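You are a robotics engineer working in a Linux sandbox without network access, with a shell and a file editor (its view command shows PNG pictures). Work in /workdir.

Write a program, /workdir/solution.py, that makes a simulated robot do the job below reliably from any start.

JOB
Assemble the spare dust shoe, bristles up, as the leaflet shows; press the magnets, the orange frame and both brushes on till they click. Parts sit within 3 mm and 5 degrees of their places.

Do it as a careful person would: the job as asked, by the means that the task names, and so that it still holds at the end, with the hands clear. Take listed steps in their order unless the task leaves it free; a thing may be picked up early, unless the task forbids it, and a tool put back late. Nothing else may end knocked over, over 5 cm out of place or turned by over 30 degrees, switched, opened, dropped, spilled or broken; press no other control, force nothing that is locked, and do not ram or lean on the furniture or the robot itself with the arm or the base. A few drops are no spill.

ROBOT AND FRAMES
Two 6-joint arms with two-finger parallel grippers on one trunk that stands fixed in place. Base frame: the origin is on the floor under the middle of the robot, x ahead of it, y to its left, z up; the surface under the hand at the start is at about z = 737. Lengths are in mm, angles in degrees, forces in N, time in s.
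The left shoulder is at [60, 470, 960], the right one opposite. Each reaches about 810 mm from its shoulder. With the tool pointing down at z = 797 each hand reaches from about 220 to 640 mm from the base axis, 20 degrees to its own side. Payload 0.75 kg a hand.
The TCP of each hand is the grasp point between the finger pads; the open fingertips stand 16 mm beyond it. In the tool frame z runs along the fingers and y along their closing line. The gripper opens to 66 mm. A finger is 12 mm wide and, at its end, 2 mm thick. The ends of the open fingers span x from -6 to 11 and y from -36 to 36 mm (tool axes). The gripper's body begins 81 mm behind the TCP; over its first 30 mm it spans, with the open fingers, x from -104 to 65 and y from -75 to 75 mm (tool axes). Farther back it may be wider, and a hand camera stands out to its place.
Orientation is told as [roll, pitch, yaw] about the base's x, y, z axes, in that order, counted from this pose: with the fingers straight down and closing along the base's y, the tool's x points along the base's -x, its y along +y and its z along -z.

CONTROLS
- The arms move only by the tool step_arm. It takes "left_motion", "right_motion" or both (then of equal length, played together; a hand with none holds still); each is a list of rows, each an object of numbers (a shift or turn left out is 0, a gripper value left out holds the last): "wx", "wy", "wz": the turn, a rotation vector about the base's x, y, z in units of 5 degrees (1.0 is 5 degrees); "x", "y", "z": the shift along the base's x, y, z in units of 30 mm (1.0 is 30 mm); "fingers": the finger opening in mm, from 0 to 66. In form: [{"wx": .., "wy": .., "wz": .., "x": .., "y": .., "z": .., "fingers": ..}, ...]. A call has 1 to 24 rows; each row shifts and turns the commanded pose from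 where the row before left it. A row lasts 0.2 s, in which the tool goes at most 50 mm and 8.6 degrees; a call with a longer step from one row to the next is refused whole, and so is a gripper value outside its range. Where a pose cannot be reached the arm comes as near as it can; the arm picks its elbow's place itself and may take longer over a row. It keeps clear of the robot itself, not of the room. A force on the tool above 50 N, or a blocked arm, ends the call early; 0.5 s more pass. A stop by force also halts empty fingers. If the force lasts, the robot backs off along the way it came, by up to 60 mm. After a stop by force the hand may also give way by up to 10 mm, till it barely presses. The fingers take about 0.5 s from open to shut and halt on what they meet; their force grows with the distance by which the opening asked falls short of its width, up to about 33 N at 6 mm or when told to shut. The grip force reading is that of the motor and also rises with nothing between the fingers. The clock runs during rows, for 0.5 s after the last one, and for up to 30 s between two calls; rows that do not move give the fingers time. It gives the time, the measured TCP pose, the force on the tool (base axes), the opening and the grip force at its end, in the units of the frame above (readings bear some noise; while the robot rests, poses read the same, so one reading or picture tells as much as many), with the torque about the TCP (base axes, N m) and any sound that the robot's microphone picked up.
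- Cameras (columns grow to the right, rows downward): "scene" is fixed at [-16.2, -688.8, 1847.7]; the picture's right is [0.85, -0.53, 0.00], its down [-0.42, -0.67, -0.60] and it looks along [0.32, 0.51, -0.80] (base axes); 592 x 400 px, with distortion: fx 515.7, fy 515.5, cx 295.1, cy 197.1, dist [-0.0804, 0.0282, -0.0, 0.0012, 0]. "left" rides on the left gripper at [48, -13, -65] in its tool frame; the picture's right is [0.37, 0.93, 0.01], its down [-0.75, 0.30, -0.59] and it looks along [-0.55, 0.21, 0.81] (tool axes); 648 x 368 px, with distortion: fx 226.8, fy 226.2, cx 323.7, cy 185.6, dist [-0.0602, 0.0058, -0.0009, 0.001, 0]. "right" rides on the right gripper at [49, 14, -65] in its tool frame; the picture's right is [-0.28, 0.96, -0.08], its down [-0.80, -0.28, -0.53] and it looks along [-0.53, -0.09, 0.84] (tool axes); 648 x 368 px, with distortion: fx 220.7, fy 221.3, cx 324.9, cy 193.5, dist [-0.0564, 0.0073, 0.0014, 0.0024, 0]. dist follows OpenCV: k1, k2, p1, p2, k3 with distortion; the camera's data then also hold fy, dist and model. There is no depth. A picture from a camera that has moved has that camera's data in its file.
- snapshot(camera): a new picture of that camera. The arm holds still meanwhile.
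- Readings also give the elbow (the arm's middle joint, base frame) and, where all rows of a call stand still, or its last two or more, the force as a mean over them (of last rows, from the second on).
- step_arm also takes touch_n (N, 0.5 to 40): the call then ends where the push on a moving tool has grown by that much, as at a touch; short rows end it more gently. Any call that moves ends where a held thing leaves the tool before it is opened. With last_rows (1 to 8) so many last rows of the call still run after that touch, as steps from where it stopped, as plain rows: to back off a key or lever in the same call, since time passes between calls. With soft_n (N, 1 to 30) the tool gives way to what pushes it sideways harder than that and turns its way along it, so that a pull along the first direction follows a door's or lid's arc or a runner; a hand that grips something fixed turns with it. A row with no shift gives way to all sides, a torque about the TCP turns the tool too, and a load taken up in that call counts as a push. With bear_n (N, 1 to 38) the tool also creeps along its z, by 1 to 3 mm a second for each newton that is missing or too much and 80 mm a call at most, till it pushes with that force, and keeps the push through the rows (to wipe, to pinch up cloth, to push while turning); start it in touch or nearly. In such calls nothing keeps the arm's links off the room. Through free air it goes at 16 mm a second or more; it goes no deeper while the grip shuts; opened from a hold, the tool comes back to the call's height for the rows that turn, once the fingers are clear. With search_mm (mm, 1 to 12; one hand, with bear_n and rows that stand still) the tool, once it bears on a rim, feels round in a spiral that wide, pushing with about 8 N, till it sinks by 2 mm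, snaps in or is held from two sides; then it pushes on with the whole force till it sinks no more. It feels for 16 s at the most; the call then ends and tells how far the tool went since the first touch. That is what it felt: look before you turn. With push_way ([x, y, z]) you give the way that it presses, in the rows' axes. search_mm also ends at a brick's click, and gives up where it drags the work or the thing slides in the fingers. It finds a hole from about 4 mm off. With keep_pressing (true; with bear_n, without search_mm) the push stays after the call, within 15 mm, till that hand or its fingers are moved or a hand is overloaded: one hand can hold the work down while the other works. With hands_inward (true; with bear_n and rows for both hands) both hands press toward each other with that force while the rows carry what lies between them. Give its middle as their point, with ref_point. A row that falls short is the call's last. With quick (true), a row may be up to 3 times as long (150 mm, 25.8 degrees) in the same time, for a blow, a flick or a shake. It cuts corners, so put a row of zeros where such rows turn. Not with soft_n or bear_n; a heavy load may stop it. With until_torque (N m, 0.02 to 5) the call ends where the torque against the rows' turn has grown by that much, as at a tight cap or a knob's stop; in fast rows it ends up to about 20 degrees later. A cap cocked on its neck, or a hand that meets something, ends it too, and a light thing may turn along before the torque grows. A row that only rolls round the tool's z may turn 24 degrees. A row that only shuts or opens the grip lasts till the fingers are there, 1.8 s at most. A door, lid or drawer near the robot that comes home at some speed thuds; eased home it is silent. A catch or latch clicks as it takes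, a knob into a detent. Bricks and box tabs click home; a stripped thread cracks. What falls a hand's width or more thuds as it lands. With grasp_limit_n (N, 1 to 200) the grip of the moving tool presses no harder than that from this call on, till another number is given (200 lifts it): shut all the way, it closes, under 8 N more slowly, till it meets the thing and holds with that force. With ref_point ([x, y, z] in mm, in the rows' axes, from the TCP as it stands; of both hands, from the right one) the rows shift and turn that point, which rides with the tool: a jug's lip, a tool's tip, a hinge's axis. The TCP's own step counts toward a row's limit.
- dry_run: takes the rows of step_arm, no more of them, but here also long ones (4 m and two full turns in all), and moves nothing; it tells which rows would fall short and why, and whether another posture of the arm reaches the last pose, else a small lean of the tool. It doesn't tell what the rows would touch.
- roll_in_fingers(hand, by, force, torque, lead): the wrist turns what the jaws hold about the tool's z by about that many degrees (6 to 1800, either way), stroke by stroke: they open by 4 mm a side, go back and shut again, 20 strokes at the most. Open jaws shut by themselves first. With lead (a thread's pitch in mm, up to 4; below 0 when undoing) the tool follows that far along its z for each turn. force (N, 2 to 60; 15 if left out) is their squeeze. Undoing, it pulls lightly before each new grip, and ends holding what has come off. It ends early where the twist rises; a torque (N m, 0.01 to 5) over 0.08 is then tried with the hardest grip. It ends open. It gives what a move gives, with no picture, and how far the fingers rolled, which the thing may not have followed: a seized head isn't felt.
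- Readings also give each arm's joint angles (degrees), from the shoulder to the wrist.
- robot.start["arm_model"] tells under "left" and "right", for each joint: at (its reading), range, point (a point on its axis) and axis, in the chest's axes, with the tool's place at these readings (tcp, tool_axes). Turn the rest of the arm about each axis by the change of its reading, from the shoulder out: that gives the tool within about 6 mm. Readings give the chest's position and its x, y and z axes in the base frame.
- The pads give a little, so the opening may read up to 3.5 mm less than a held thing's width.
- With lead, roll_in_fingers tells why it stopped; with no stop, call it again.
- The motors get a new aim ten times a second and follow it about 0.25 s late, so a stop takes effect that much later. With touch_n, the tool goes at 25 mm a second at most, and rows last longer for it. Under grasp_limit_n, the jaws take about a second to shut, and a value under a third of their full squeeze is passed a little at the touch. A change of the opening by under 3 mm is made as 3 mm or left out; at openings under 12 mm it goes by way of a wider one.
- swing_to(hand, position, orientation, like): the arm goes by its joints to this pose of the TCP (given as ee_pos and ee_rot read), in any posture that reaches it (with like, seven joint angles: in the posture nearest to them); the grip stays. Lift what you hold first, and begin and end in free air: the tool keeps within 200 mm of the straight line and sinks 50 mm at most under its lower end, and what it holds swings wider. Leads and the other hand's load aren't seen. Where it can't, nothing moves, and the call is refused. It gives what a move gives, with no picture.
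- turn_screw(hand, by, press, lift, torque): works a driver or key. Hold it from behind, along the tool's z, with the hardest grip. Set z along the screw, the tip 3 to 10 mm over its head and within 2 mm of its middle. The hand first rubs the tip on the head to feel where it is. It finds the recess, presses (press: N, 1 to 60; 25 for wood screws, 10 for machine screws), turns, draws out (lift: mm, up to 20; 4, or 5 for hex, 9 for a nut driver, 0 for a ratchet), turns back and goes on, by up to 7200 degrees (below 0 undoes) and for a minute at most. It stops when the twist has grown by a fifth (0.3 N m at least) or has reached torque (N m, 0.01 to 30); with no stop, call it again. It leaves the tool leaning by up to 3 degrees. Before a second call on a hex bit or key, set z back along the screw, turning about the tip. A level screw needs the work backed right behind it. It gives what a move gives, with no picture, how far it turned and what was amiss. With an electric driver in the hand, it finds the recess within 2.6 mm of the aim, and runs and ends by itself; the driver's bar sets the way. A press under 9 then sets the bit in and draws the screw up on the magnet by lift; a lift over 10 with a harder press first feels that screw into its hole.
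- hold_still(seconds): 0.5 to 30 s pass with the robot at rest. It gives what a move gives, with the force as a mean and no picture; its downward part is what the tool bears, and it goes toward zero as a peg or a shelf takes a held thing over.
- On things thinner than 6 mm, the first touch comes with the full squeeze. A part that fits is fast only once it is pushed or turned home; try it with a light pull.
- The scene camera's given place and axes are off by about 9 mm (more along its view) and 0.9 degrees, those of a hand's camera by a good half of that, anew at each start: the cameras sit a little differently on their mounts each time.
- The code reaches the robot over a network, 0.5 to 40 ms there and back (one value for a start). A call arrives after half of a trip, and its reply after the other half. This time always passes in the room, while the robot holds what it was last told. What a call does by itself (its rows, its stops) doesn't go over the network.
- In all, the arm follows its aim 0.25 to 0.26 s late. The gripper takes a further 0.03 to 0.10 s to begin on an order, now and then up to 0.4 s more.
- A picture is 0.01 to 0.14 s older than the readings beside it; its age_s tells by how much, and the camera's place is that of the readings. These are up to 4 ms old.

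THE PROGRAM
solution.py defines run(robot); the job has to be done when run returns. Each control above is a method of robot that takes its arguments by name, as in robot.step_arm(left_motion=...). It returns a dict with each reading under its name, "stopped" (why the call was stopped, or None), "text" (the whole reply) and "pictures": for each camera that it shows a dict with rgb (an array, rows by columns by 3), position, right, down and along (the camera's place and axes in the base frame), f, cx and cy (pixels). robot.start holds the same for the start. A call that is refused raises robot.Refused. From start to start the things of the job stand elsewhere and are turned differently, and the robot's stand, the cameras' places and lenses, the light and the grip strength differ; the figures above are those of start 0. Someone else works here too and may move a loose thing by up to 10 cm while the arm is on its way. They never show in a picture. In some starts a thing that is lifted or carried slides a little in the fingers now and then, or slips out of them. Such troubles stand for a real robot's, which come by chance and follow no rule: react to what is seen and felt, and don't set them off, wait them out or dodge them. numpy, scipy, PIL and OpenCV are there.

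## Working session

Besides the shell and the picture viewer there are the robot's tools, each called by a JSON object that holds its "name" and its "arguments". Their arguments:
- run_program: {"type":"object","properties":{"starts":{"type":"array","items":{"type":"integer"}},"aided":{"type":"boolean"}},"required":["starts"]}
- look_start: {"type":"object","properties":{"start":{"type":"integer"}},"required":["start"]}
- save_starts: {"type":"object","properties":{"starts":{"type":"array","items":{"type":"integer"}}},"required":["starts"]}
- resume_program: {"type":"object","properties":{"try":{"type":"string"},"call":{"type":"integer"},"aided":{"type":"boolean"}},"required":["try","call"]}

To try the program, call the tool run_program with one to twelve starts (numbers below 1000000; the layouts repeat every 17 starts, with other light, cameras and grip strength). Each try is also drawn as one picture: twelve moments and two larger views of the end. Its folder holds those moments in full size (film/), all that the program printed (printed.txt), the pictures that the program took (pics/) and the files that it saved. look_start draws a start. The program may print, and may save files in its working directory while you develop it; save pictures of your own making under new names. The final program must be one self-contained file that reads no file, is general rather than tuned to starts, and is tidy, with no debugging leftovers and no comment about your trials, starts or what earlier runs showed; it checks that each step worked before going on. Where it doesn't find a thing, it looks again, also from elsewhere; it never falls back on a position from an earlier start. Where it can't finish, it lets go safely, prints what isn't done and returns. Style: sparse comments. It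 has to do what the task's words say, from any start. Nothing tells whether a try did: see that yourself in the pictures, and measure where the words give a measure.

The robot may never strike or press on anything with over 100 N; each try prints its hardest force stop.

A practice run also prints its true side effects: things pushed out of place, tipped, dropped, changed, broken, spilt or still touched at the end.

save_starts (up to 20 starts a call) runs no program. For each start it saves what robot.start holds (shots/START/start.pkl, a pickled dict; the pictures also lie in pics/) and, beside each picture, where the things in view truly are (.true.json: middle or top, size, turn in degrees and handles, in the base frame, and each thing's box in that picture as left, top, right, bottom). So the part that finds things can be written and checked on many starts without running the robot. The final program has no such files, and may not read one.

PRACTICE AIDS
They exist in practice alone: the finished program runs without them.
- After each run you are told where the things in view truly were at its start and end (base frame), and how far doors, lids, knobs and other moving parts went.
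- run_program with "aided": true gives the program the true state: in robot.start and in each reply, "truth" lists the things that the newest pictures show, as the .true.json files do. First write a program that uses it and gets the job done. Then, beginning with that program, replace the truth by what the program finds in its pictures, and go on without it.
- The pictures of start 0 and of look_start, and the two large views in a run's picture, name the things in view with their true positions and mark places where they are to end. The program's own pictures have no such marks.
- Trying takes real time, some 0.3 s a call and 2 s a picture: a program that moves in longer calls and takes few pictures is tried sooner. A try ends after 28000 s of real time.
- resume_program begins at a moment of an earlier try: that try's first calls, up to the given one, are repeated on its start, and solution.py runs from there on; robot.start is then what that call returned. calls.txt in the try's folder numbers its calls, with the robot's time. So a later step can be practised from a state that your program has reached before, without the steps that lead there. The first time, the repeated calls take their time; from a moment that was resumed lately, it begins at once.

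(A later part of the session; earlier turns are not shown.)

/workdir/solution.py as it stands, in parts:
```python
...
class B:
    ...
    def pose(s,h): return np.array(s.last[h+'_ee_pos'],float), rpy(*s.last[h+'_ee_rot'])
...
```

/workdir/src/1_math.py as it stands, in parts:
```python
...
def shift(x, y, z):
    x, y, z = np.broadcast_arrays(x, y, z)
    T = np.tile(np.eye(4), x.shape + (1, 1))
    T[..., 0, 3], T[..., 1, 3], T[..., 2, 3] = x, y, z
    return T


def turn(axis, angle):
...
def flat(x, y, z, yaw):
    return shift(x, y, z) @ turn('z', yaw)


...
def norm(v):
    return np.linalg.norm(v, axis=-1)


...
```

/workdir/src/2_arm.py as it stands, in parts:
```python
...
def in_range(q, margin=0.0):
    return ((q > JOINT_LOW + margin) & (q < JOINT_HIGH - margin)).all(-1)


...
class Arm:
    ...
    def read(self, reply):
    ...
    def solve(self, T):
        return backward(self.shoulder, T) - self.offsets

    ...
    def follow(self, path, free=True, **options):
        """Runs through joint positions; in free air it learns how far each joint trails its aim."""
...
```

View /tmp/a.png

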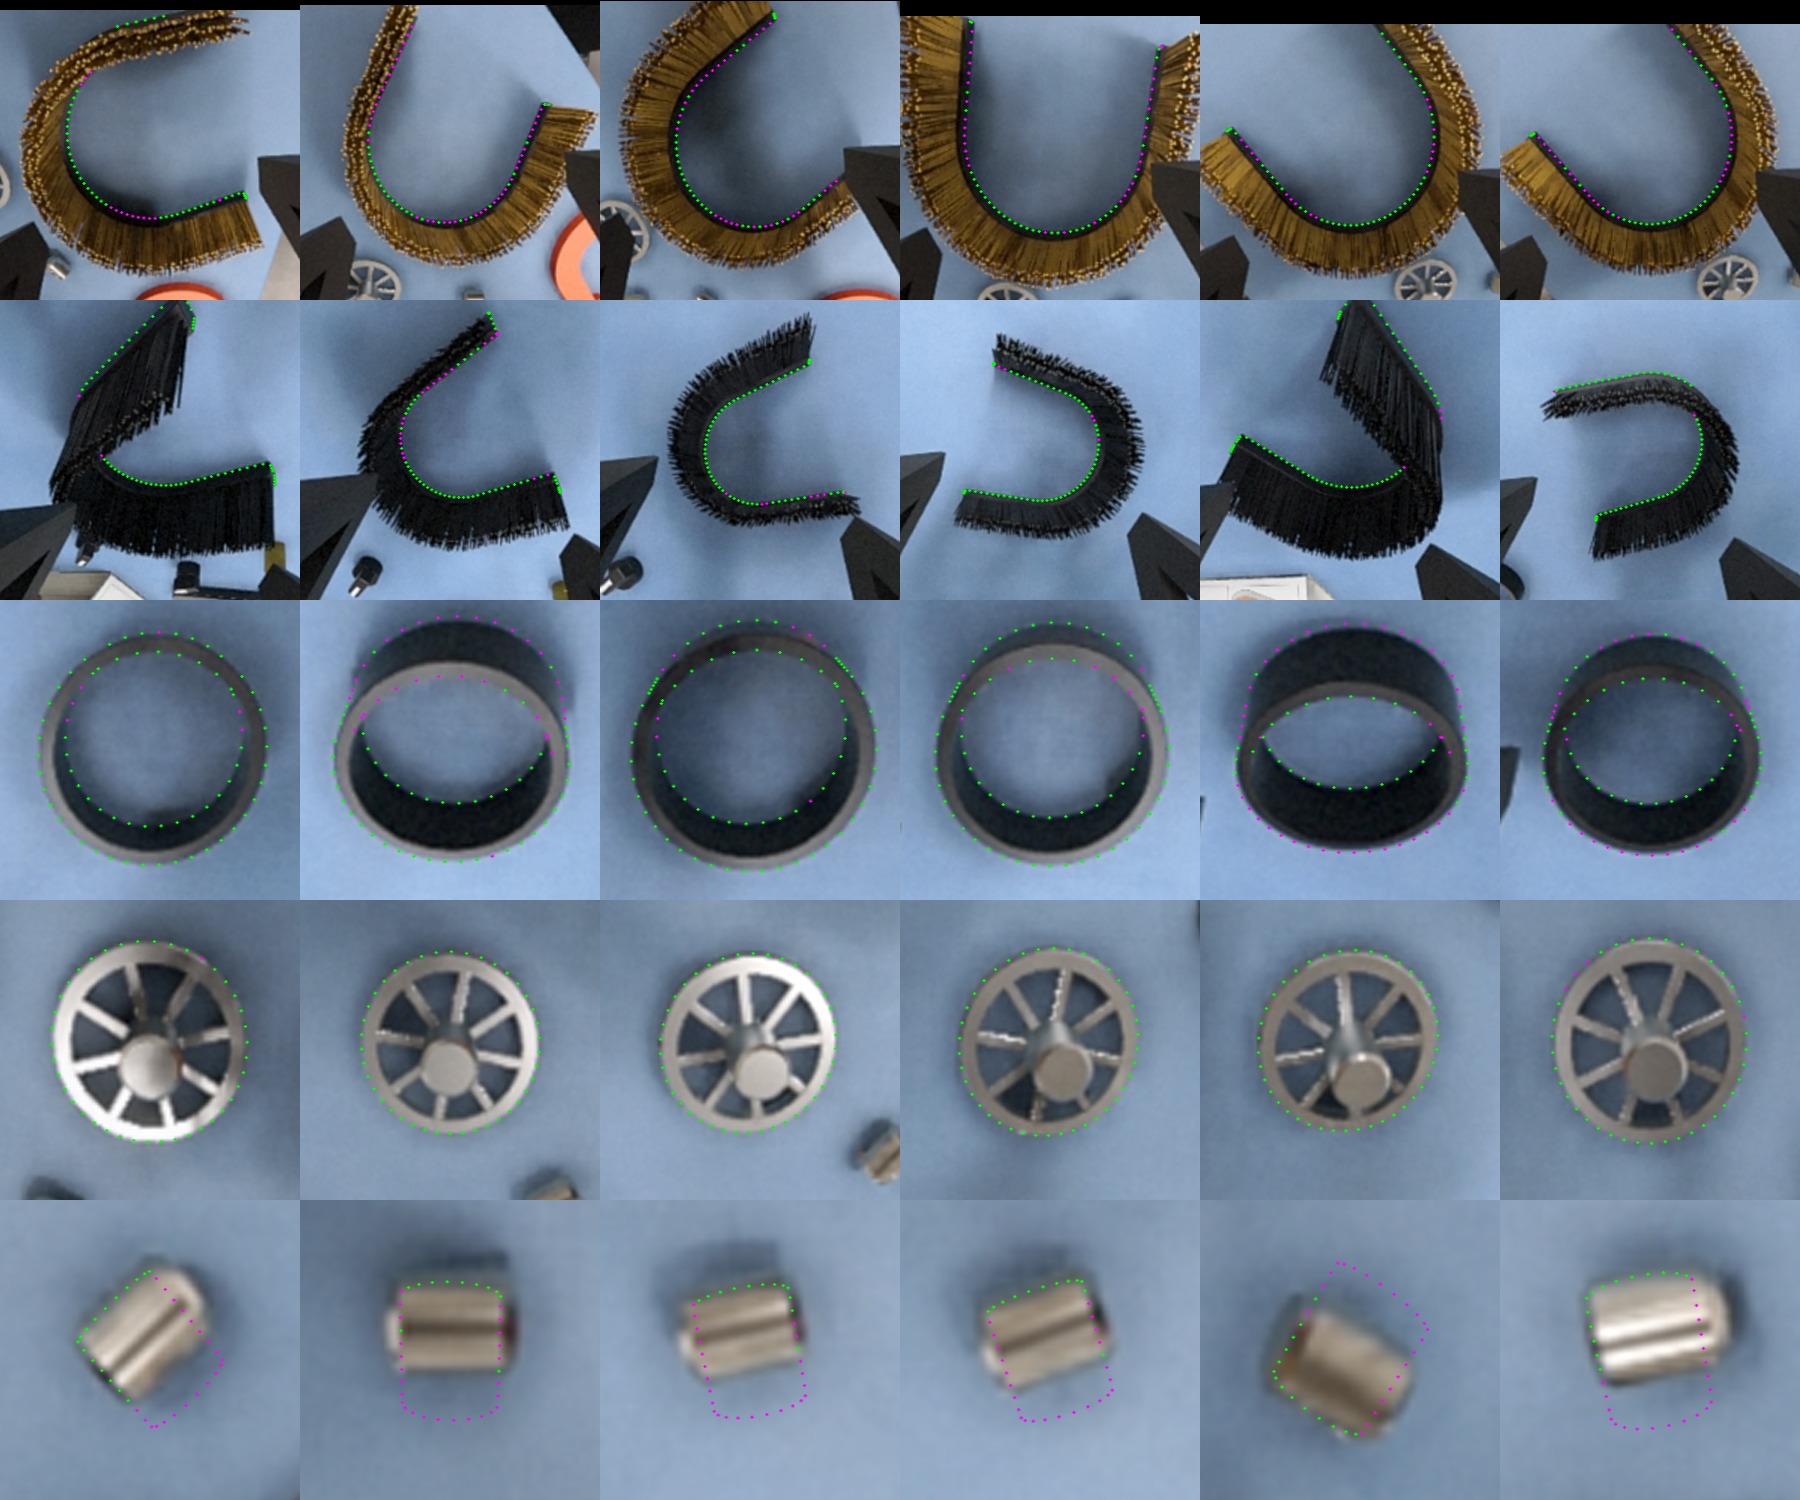

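```bash
cd /workdir; cat > dev/build.sh <<'EOF'
#!/bin/bash
# build.sh [extra files appended after the library]
cd /workdir; cat src/[0-9]_*.py "$@" > solution.py; python3 -c "import ast;ast.parse(open('solution.py').read())"
EOF
chmod +x dev/build.sh; cat > dev/x_survey.py <<'EOF'
def run(robot):
    import pickle
    arms={h:Arm(robot,h) for h in('left','right')}; log=[]
    T={t['name']:t for t in robot.start['truth']}
    def go(arm,G):
        q=arm.solve(G); q0=arm.joints; assert in_range(q,-.05),q/DEG
        n=int(np.abs(q-q0).max()/(5*DEG))+2
        arm.follow([q0+(q-q0)*(k+1)/n for k in range(n)],rest=2)
        e=gap(G,arm.pose,TIP)/[1,1,1,DEG,DEG,DEG]
        return e
    def snap(arm,tag,e):
        r=robot.snapshot(camera=arm.side); log.append(dict(tag=tag,side=arm.side,joints=arm.joints,opening=arm.opening,pic=r['pictures'][arm.side],truth=r['truth'],err=e,lead=arm.lead.copy()))
    for h,sg in(('left',1),('right',-1)): go(arms[h],flat(300,470*sg,1020,0)@DOWN)
    for h,sg,y in(('left',1,230),('right',-1,-120)):
        arm=arms[h]
        for x,z,pitch in((230,980,0),(360,980,0),(470,960,-22)):
            snap(arm,'survey',go(arm,shift(x,y,z)@turn('y',pitch*DEG)@turn('z',-sg*15*DEG)@DOWN))
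        c=(np.array(T['dust shoe body']['centre'])+T['brush frame']['centre'])/2
        d=c-arm.shoulder; az=np.arctan2(d[1],d[0]); r=norm(d[:2])
        for reach,swing,spin,h_ in((400,0,0,330),(565,-14,-70,400),(565,10,60,400),(550,0,160,360)):
            w=np.r_[arm.shoulder[:2]+reach*np.array([np.cos(az+sg*swing*DEG),np.sin(az+sg*swing*DEG)]),c[2]+h_]
            z=(c-w)/norm(c-w); ax=np.cross(-UP,z); R=rot(ax/norm(ax)*np.arccos(-z[2]))@(turn('z',az+sg*spin*DEG)@DOWN)[:3,:3]
            G=pose(R,w+HAND*z)
            if in_range(arm.solve(G)): snap(arm,'cal',go(arm,G))
        go(arm,flat(300,470*sg,1020,0)@DOWN)
    pickle.dump((robot.start,log),open('log.pkl','wb'))
EOF
dev/build.sh dev/x_survey.py
```

```text
(no output)
```

{"name": "run_program", "arguments": {"starts": [0,2,3,5,6,7,10,12,13,14,15,16], "aided": true}}

```text
start 0: the program ran to its end; ended at 60 s after 28 calls; force stops 0; side effects: none; picture: runs/006_start0/film.png
truly, at the start (base frame, mm): dust shoe body middle [484.0, -35.0, 745.0], turned -109.0 degrees; spindle collar middle [277.0, 144.0, 748.0], turned 3.0 degrees; hose grille middle [321.0, -286.0, 747.0], turned 130.0 degrees; magnet plug middle [519.0, -182.0, 743.0], turned 120.0 degrees; magnet plug middle [684.0, -227.0, 743.0], turned 26.0 degrees; brush frame middle [360.0, -128.0, 745.0], turned -77.0 degrees; wide brush middle [369.0, 269.0, 759.0], turned -179.0 degrees; narrow brush middle [474.0, -237.0, 759.0], turned 93.0 degrees; leaflet middle [662.0, 60.0, 869.0], turned -88.0 degrees; jog wheel middle [367.0, 396.0, 748.0], turned -65.0 degrees; selector knob middle [470.0, 380.0, 749.0], turned -90.0 degrees
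truly, at the end (base frame, mm): dust shoe body middle [484.0, -35.0, 745.0], turned -109.0 degrees; spindle collar middle [277.0, 144.0, 748.0], turned 3.0 degrees; hose grille middle [321.0, -286.0, 747.0], turned 130.0 degrees; magnet plug middle [519.0, -182.0, 743.0], turned 120.0 degrees; magnet plug middle [684.0, -227.0, 743.0], turned 26.0 degrees; brush frame middle [360.0, -128.0, 745.0], turned -77.0 degrees; wide brush middle [369.0, 269.0, 759.0], turned -179.0 degrees; narrow brush middle [474.0, -237.0, 759.0], turned 93.0 degrees; crank handle middle [392.0, 455.0, 748.0], turned -85.0 degrees; jog wheel middle [367.0, 396.0, 748.0], turned -65.0 degrees; front shell middle [448.0, 523.0, 744.0], turned -94.0 degrees; selector knob middle [475.0, 444.0, 749.0], turned -114.0 degrees; selector knob middle [470.0, 380.0, 749.0], turned -90.0 degrees; controller case middle [437.0, 648.0, 747.0], turned -73.0 degrees; circuit board middle [420.0, 726.0, 756.0], turned -88.0 degrees; leaflet middle [658.0, 635.0, 869.0], turned -88.0 degrees

start 2: the program ran to its end; ended at 61 s after 28 calls; force stops 0; side effects: none; picture: runs/006_start2/film.png
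truly, at the start (base frame, mm): dust shoe body middle [573.0, -4.0, 744.0], turned -82.0 degrees; spindle collar middle [469.0, 125.0, 747.0], turned -27.0 degrees; hose grille middle [399.0, -274.0, 746.0], turned 1.0 degrees; magnet plug middle [346.0, 15.0, 742.0], turned -31.0 degrees; magnet plug middle [424.0, -208.0, 742.0], turned -49.0 degrees; brush frame middle [424.0, -8.0, 744.0], turned -103.0 degrees; wide brush middle [595.0, 208.0, 758.0], turned 98.0 degrees; narrow brush middle [551.0, -201.0, 758.0], turned 20.0 degrees
truly, at the end (base frame, mm): dust shoe body middle [573.0, -4.0, 744.0], turned -82.0 degrees; spindle collar middle [469.0, 125.0, 747.0], turned -27.0 degrees; hose grille middle [399.0, -274.0, 746.0], turned 1.0 degrees; magnet plug middle [346.0, 15.0, 742.0], turned -31.0 degrees; magnet plug middle [424.0, -208.0, 742.0], turned -49.0 degrees; brush frame middle [424.0, -8.0, 744.0], turned -103.0 degrees; wide brush middle [595.0, 208.0, 758.0], turned 98.0 degrees; narrow brush middle [551.0, -201.0, 758.0], turned 20.0 degrees; jog wheel middle [397.0, 467.0, 747.0], turned -45.0 degrees; controller case middle [481.0, 616.0, 746.0], turned -80.0 degrees; crank handle middle [527.0, 378.0, 747.0], turned -113.0 degrees; front shell middle [549.0, 522.0, 743.0], turned -83.0 degrees; selector knob middle [561.0, 455.0, 748.0], turned -106.0 degrees

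start 3: the program ran to its end; ended at 60 s after 28 calls; force stops 0; side effects: none; picture: runs/006_start3/film.png
truly, at the start (base frame, mm): dust shoe body middle [556.0, 84.0, 748.0], turned -80.0 degrees; spindle collar middle [479.0, 392.0, 751.0], turned 176.0 degrees; hose grille middle [446.0, -109.0, 751.0], turned -82.0 degrees; magnet plug middle [622.0, -97.0, 746.0], turned -36.0 degrees; magnet plug middle [352.0, -5.0, 746.0], turned -103.0 degrees; brush frame middle [405.0, 101.0, 749.0], turned -86.0 degrees; wide brush middle [540.0, 260.0, 762.0], turned -110.0 degrees; narrow brush middle [537.0, -84.0, 762.0], turned -84.0 degrees; leaflet middle [760.0, 161.0, 873.0], turned -91.0 degrees; selector knob middle [579.0, 507.0, 751.0], turned -71.0 degrees
truly, at the end (base frame, mm): dust shoe body middle [556.0, 84.0, 748.0], turned -80.0 degrees; spindle collar middle [479.0, 392.0, 751.0], turned 176.0 degrees; hose grille middle [446.0, -109.0, 751.0], turned -82.0 degrees; magnet plug middle [622.0, -97.0, 746.0], turned -36.0 degrees; magnet plug middle [352.0, -5.0, 746.0], turned -103.0 degrees; brush frame middle [405.0, 101.0, 749.0], turned -86.0 degrees; wide brush middle [540.0, 260.0, 762.0], turned -110.0 degrees; narrow brush middle [537.0, -84.0, 762.0], turned -84.0 degrees; jog wheel middle [494.0, 547.0, 751.0], turned -81.0 degrees; selector knob middle [579.0, 507.0, 751.0], turned -71.0 degrees; front shell middle [528.0, 641.0, 747.0], turned -96.0 degrees; crank handle middle [577.0, 571.0, 751.0], turned -143.0 degrees; controller case middle [483.0, 757.0, 750.0], turned -83.0 degrees

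start 5: the program ran to its end; ended at 60 s after 28 calls; force stops 0; side effects: none; picture: runs/006_start5/film.png
truly, at the start (base frame, mm): dust shoe body middle [576.0, 57.0, 746.0], turned -88.0 degrees; spindle collar middle [570.0, 340.0, 749.0], turned -16.0 degrees; hose grille middle [434.0, -20.0, 748.0], turned 64.0 degrees; magnet plug middle [354.0, -135.0, 744.0], turned 19.0 degrees; magnet plug middle [491.0, -193.0, 744.0], turned 160.0 degrees; brush frame middle [426.0, 120.0, 747.0], turned 100.0 degrees; wide brush middle [541.0, -93.0, 760.0], turned 135.0 degrees; narrow brush middle [416.0, 319.0, 760.0], turned 113.0 degrees; leaflet middle [753.0, 56.0, 871.0], turned -93.0 degrees
truly, at the end (base frame, mm): dust shoe body middle [576.0, 57.0, 746.0], turned -88.0 degrees; spindle collar middle [570.0, 340.0, 749.0], turned -16.0 degrees; hose grille middle [434.0, -20.0, 748.0], turned 64.0 degrees; magnet plug middle [354.0, -135.0, 744.0], turned 19.0 degrees; magnet plug middle [491.0, -193.0, 744.0], turned 160.0 degrees; brush frame middle [426.0, 120.0, 747.0], turned 100.0 degrees; wide brush middle [541.0, -93.0, 760.0], turned 135.0 degrees; narrow brush middle [416.0, 319.0, 760.0], turned 113.0 degrees; jog wheel middle [432.0, 556.0, 750.0], turned -147.0 degrees; front shell middle [551.0, 625.0, 746.0], turned -93.0 degrees; selector knob middle [598.0, 490.0, 751.0], turned -137.0 degrees; crank handle middle [612.0, 532.0, 750.0], turned -61.0 degrees; selector knob middle [655.0, 438.0, 751.0], turned -107.0 degrees

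start 6: the program ran to its end; ended at 60 s after 28 calls; force stops 0; side effects: none; picture: runs/006_start6/film.png
truly, at the start (base frame, mm): dust shoe body middle [545.0, 104.0, 750.0], turned -92.0 degrees; spindle collar middle [573.0, -66.0, 752.0], turned -9.0 degrees; hose grille middle [484.0, 333.0, 752.0], turned -2.0 degrees; magnet plug middle [467.0, -34.0, 748.0], turned -167.0 degrees; magnet plug middle [350.0, -36.0, 748.0], turned 116.0 degrees; brush frame middle [423.0, 138.0, 750.0], turned -89.0 degrees; wide brush middle [589.0, 299.0, 763.0], turned -82.0 degrees; narrow brush middle [449.0, -115.0, 763.0], turned 157.0 degrees; jog wheel middle [521.0, 511.0, 754.0], turned -43.0 degrees; crank handle middle [608.0, 506.0, 753.0], turned -59.0 degrees; selector knob middle [658.0, 436.0, 754.0], turned -147.0 degrees; front shell middle [594.0, 625.0, 749.0], turned -96.0 degrees; leaflet middle [773.0, 47.0, 875.0], turned -97.0 degrees; selector knob middle [678.0, 548.0, 754.0], turned -94.0 degrees
truly, at the end (base frame, mm): dust shoe body middle [545.0, 104.0, 750.0], turned -92.0 degrees; spindle collar middle [573.0, -66.0, 752.0], turned -9.0 degrees; hose grille middle [484.0, 333.0, 752.0], turned -2.0 degrees; magnet plug middle [467.0, -34.0, 748.0], turned -167.0 degrees; magnet plug middle [350.0, -36.0, 748.0], turned 116.0 degrees; brush frame middle [423.0, 138.0, 750.0], turned -89.0 degrees; wide brush middle [589.0, 299.0, 763.0], turned -82.0 degrees; narrow brush middle [449.0, -115.0, 763.0], turned 157.0 degrees; front shell middle [594.0, 625.0, 749.0], turned -96.0 degrees; selector knob middle [658.0, 436.0, 754.0], turned -147.0 degrees

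start 7: the program ran to its end; ended at 60 s after 28 calls; force stops 0; side effects: none; picture: runs/006_start7/film.png
truly, at the start (base frame, mm): dust shoe body middle [496.0, 67.0, 738.0], turned -124.0 degrees; spindle collar middle [351.0, -149.0, 741.0], turned 66.0 degrees; hose grille middle [334.0, 257.0, 741.0], turned 145.0 degrees; magnet plug middle [291.0, -102.0, 736.0], turned -11.0 degrees; magnet plug middle [264.0, -7.0, 736.0], turned -145.0 degrees; brush frame middle [347.0, 28.0, 739.0], turned 96.0 degrees; wide brush middle [489.0, -164.0, 752.0], turned 34.0 degrees; narrow brush middle [456.0, 268.0, 752.0], turned 44.0 degrees; selector knob middle [551.0, 401.0, 742.0], turned -114.0 degrees; leaflet middle [699.0, 63.0, 863.0], turned -93.0 degrees; crank handle middle [424.0, 528.0, 741.0], turned -80.0 degrees; jog wheel middle [343.0, 547.0, 742.0], turned -134.0 degrees
truly, at the end (base frame, mm): dust shoe body middle [496.0, 67.0, 738.0], turned -124.0 degrees; spindle collar middle [351.0, -149.0, 741.0], turned 66.0 degrees; hose grille middle [334.0, 257.0, 741.0], turned 145.0 degrees; magnet plug middle [291.0, -102.0, 736.0], turned -11.0 degrees; magnet plug middle [264.0, -7.0, 736.0], turned -145.0 degrees; brush frame middle [347.0, 28.0, 739.0], turned 96.0 degrees; wide brush middle [489.0, -164.0, 752.0], turned 34.0 degrees; narrow brush middle [456.0, 268.0, 752.0], turned 44.0 degrees; jog wheel middle [343.0, 547.0, 742.0], turned -134.0 degrees; crank handle middle [424.0, 528.0, 741.0], turned -80.0 degrees; selector knob middle [534.0, 511.0, 742.0], turned -65.0 degrees; front shell middle [493.0, 609.0, 737.0], turned -94.0 degrees; controller case middle [472.0, 732.0, 741.0], turned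 -111.0 degrees

start 10: the program ran to its end; ended at 59 s after 28 calls; force stops 0; side effects: none; picture: runs/006_start10/film.png
truly, at the start (base frame, mm): dust shoe body middle [359.0, 104.0, 743.0], turned -107.0 degrees; spindle collar middle [236.0, 240.0, 746.0], turned -77.0 degrees; hose grille middle [259.0, -147.0, 745.0], turned -49.0 degrees; magnet plug middle [390.0, -95.0, 741.0], turned -43.0 degrees; magnet plug middle [341.0, -227.0, 741.0], turned -32.0 degrees; brush frame middle [241.0, -8.0, 743.0], turned 106.0 degrees; wide brush middle [422.0, -155.0, 756.0], turned -81.0 degrees; narrow brush middle [351.0, 263.0, 756.0], turned 103.0 degrees; leaflet middle [584.0, 57.0, 868.0], turned -84.0 degrees; selector knob middle [416.0, 402.0, 747.0], turned -62.0 degrees
truly, at the end (base frame, mm): dust shoe body middle [359.0, 104.0, 743.0], turned -107.0 degrees; spindle collar middle [236.0, 240.0, 746.0], turned -77.0 degrees; hose grille middle [259.0, -147.0, 745.0], turned -49.0 degrees; magnet plug middle [390.0, -95.0, 741.0], turned -43.0 degrees; magnet plug middle [341.0, -227.0, 741.0], turned -32.0 degrees; brush frame middle [241.0, -8.0, 743.0], turned 106.0 degrees; wide brush middle [422.0, -155.0, 756.0], turned -81.0 degrees; narrow brush middle [351.0, 263.0, 756.0], turned 103.0 degrees; crank handle middle [321.0, 451.0, 746.0], turned -81.0 degrees; selector knob middle [330.0, 502.0, 747.0], turned -113.0 degrees; jog wheel middle [257.0, 428.0, 746.0], turned -118.0 degrees; front shell middle [292.0, 560.0, 742.0], turned -65.0 degrees; selector knob middle [416.0, 402.0, 747.0], turned -62.0 degrees; controller case middle [227.0, 648.0, 745.0], turned -71.0 degrees; leaflet middle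 [507.0, 695.0, 868.0], turned -83.0 degrees; circuit board middle [263.0, 766.0, 753.0], turned -83.0 degrees

start 12: the program ran to its end; ended at 59 s after 28 calls; force stops 0; side effects: none; picture: runs/006_start12/film.png
truly, at the start (base frame, mm): dust shoe body middle [425.0, 59.0, 754.0], turned -85.0 degrees; spindle collar middle [433.0, 383.0, 757.0], turned 68.0 degrees; hose grille middle [290.0, -46.0, 756.0], turned 4.0 degrees; magnet plug middle [331.0, -162.0, 752.0], turned 116.0 degrees; magnet plug middle [473.0, 202.0, 752.0], turned -138.0 degrees; brush frame middle [300.0, 94.0, 754.0], turned -90.0 degrees; wide brush middle [362.0, 289.0, 768.0], turned 40.0 degrees; narrow brush middle [396.0, -121.0, 768.0], turned -60.0 degrees; jog wheel middle [341.0, 484.0, 757.0], turned -72.0 degrees; selector knob middle [500.0, 479.0, 757.0], turned -111.0 degrees; crank handle middle [506.0, 546.0, 756.0], turned -39.0 degrees; selector knob middle [547.0, 515.0, 757.0], turned -48.0 degrees; leaflet middle [644.0, 98.0, 878.0], turned -94.0 degrees; front shell middle [419.0, 634.0, 752.0], turned -99.0 degrees; controller case middle [416.0, 728.0, 756.0], turned -96.0 degrees
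truly, at the end (base frame, mm): dust shoe body middle [425.0, 59.0, 754.0], turned -85.0 degrees; spindle collar middle [433.0, 383.0, 757.0], turned 68.0 degrees; hose grille middle [290.0, -46.0, 756.0], turned 4.0 degrees; magnet plug middle [331.0, -162.0, 752.0], turned 116.0 degrees; magnet plug middle [473.0, 202.0, 752.0], turned -138.0 degrees; brush frame middle [300.0, 94.0, 754.0], turned -90.0 degrees; wide brush middle [362.0, 289.0, 768.0], turned 40.0 degrees; narrow brush middle [396.0, -121.0, 768.0], turned -60.0 degrees; jog wheel middle [341.0, 484.0, 757.0], turned -72.0 degrees; selector knob middle [500.0, 479.0, 757.0], turned -111.0 degrees; front shell middle [419.0, 634.0, 752.0], turned -99.0 degrees; crank handle middle [506.0, 546.0, 756.0], turned -39.0 degrees; selector knob middle [547.0, 515.0, 757.0], turned -48.0 degrees; controller case middle [416.0, 728.0, 756.0], turned -96.0 degrees

start 13: the program ran to its end; ended at 59 s after 28 calls; force stops 0; side effects: none; picture: runs/006_start13/film.png
truly, at the start (base frame, mm): dust shoe body middle [539.0, 24.0, 756.0], turned -94.0 degrees; spindle collar middle [364.0, 215.0, 759.0], turned -12.0 degrees; hose grille middle [522.0, -249.0, 759.0], turned 70.0 degrees; magnet plug middle [584.0, -116.0, 754.0], turned 118.0 degrees; magnet plug middle [441.0, -88.0, 754.0], turned 14.0 degrees; brush frame middle [362.0, 73.0, 757.0], turned -3.0 degrees; wide brush middle [507.0, 206.0, 770.0], turned -90.0 degrees; narrow brush middle [471.0, -168.0, 770.0], turned 7.0 degrees; jog wheel middle [348.0, 416.0, 759.0], turned -112.0 degrees; leaflet middle [724.0, -25.0, 881.0], turned -91.0 degrees
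truly, at the end (base frame, mm): dust shoe body middle [539.0, 24.0, 756.0], turned -94.0 degrees; spindle collar middle [364.0, 215.0, 759.0], turned -12.0 degrees; hose grille middle [522.0, -249.0, 759.0], turned 70.0 degrees; magnet plug middle [584.0, -116.0, 754.0], turned 118.0 degrees; magnet plug middle [441.0, -88.0, 754.0], turned 14.0 degrees; brush frame middle [362.0, 73.0, 757.0], turned -3.0 degrees; wide brush middle [507.0, 206.0, 770.0], turned -90.0 degrees; narrow brush middle [471.0, -168.0, 770.0], turned 7.0 degrees; jog wheel middle [348.0, 416.0, 759.0], turned -112.0 degrees; crank handle middle [459.0, 483.0, 758.0], turned -96.0 degrees; front shell middle [456.0, 556.0, 754.0], turned -92.0 degrees; selector knob middle [528.0, 437.0, 759.0], turned -110.0 degrees; controller case middle [470.0, 660.0, 758.0], turned -89.0 degrees; selector knob middle [595.0, 411.0, 759.0], turned -43.0 degrees; circuit board middle [462.0, 766.0, 765.0], turned -83.0 degrees

start 14: the program ran to its end; ended at 60 s after 28 calls; force stops 0; side effects: none; picture: runs/006_start14/film.png
truly, at the start (base frame, mm): dust shoe body middle [464.0, 112.0, 752.0], turned -116.0 degrees; spindle collar middle [291.0, 287.0, 755.0], turned -50.0 degrees; hose grille middle [388.0, -52.0, 754.0], turned 28.0 degrees; magnet plug middle [533.0, -12.0, 750.0], turned 112.0 degrees; magnet plug middle [272.0, -72.0, 750.0], turned 66.0 degrees; brush frame middle [330.0, 100.0, 752.0], turned -88.0 degrees; wide brush middle [404.0, 401.0, 766.0], turned 69.0 degrees; narrow brush middle [493.0, -157.0, 766.0], turned -142.0 degrees; crank handle middle [425.0, 491.0, 755.0], turned -57.0 degrees; leaflet middle [669.0, 128.0, 877.0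], turned -88.0 degrees; jog wheel middle [327.0, 534.0, 756.0], turned -123.0 degrees; selector knob middle [527.0, 462.0, 756.0], turned -139.0 degrees
truly, at the end (base frame, mm): dust shoe body middle [464.0, 112.0, 752.0], turned -116.0 degrees; spindle collar middle [291.0, 287.0, 755.0], turned -50.0 degrees; hose grille middle [388.0, -52.0, 754.0], turned 28.0 degrees; magnet plug middle [533.0, -12.0, 750.0], turned 112.0 degrees; magnet plug middle [272.0, -72.0, 750.0], turned 66.0 degrees; brush frame middle [330.0, 100.0, 752.0], turned -88.0 degrees; wide brush middle [404.0, 401.0, 766.0], turned 69.0 degrees; narrow brush middle [493.0, -157.0, 766.0], turned -142.0 degrees; jog wheel middle [327.0, 534.0, 756.0], turned -123.0 degrees; crank handle middle [425.0, 491.0, 755.0], turned -57.0 degrees; front shell middle [388.0, 651.0, 751.0], turned -97.0 degrees; selector knob middle [527.0, 462.0, 756.0], turned -139.0 degrees; selector knob middle [520.0, 637.0, 756.0], turned -38.0 degrees; controller case middle [417.0, 775.0, 755.0], turned -96.0 degrees

start 15: the program ran to its end; ended at 60 s after 28 calls; force stops 0; side effects: none; picture: runs/006_start15/film.png
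truly, at the start (base frame, mm): dust shoe body middle [486.0, 78.0, 757.0], turned -92.0 degrees; spindle collar middle [516.0, 234.0, 760.0], turned -82.0 degrees; hose grille middle [359.0, -185.0, 759.0], turned 0.0 degrees; magnet plug middle [277.0, 92.0, 755.0], turned -71.0 degrees; magnet plug middle [577.0, 70.0, 755.0], turned 135.0 degrees; brush frame middle [354.0, 101.0, 757.0], turned -107.0 degrees; wide brush middle [512.0, 362.0, 770.0], turned -88.0 degrees; narrow brush middle [493.0, -161.0, 770.0], turned -16.0 degrees
truly, at the end (base frame, mm): dust shoe body middle [486.0, 78.0, 757.0], turned -92.0 degrees; spindle collar middle [516.0, 234.0, 760.0], turned -82.0 degrees; hose grille middle [359.0, -185.0, 759.0], turned 0.0 degrees; magnet plug middle [277.0, 92.0, 755.0], turned -71.0 degrees; magnet plug middle [577.0, 70.0, 755.0], turned 135.0 degrees; brush frame middle [354.0, 101.0, 757.0], turned -107.0 degrees; wide brush middle [512.0, 362.0, 770.0], turned -88.0 degrees; narrow brush middle [493.0, -161.0, 770.0], turned -16.0 degrees; jog wheel middle [353.0, 495.0, 760.0], turned -35.0 degrees; front shell middle [449.0, 597.0, 756.0], turned -103.0 degrees; selector knob middle [501.0, 458.0, 761.0], turned -54.0 degrees; selector knob middle [557.0, 511.0, 761.0], turned -88.0 degrees

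start 16: the program ran to its end; ended at 60 s after 28 calls; force stops 0; side effects: none; picture: runs/006_start16/film.png
truly, at the start (base frame, mm): dust shoe body middle [513.0, 18.0, 744.0], turned -100.0 degrees; spindle collar middle [391.0, 303.0, 747.0], turned 5.0 degrees; hose grille middle [400.0, -208.0, 747.0], turned 116.0 degrees; magnet plug middle [460.0, -216.0, 742.0], turned 87.0 degrees; brush frame middle [364.0, -77.0, 745.0], turned -107.0 degrees; wide brush middle [498.0, -143.0, 758.0], turned -114.0 degrees; narrow brush middle [441.0, 180.0, 758.0], turned 57.0 degrees; leaflet middle [681.0, 99.0, 870.0], turned -88.0 degrees; jog wheel middle [333.0, 445.0, 747.0], turned -73.0 degrees
truly, at the end (base frame, mm): dust shoe body middle [513.0, 18.0, 744.0], turned -100.0 degrees; spindle collar middle [391.0, 303.0, 747.0], turned 5.0 degrees; hose grille middle [400.0, -208.0, 747.0], turned 116.0 degrees; magnet plug middle [460.0, -216.0, 742.0], turned 87.0 degrees; brush frame middle [364.0, -77.0, 745.0], turned -107.0 degrees; wide brush middle [498.0, -143.0, 758.0], turned -114.0 degrees; narrow brush middle [441.0, 180.0, 758.0], turned 57.0 degrees; jog wheel middle [333.0, 445.0, 747.0], turned -73.0 degrees; crank handle middle [428.0, 478.0, 747.0], turned -108.0 degrees; selector knob middle [503.0, 474.0, 748.0], turned -64.0 degrees; front shell middle [429.0, 622.0, 743.0], turned -87.0 degrees; controller case middle [406.0, 713.0, 746.0], turned -91.0 degrees; selector knob middle [576.0, 494.0, 748.0], turned -93.0 degrees
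```

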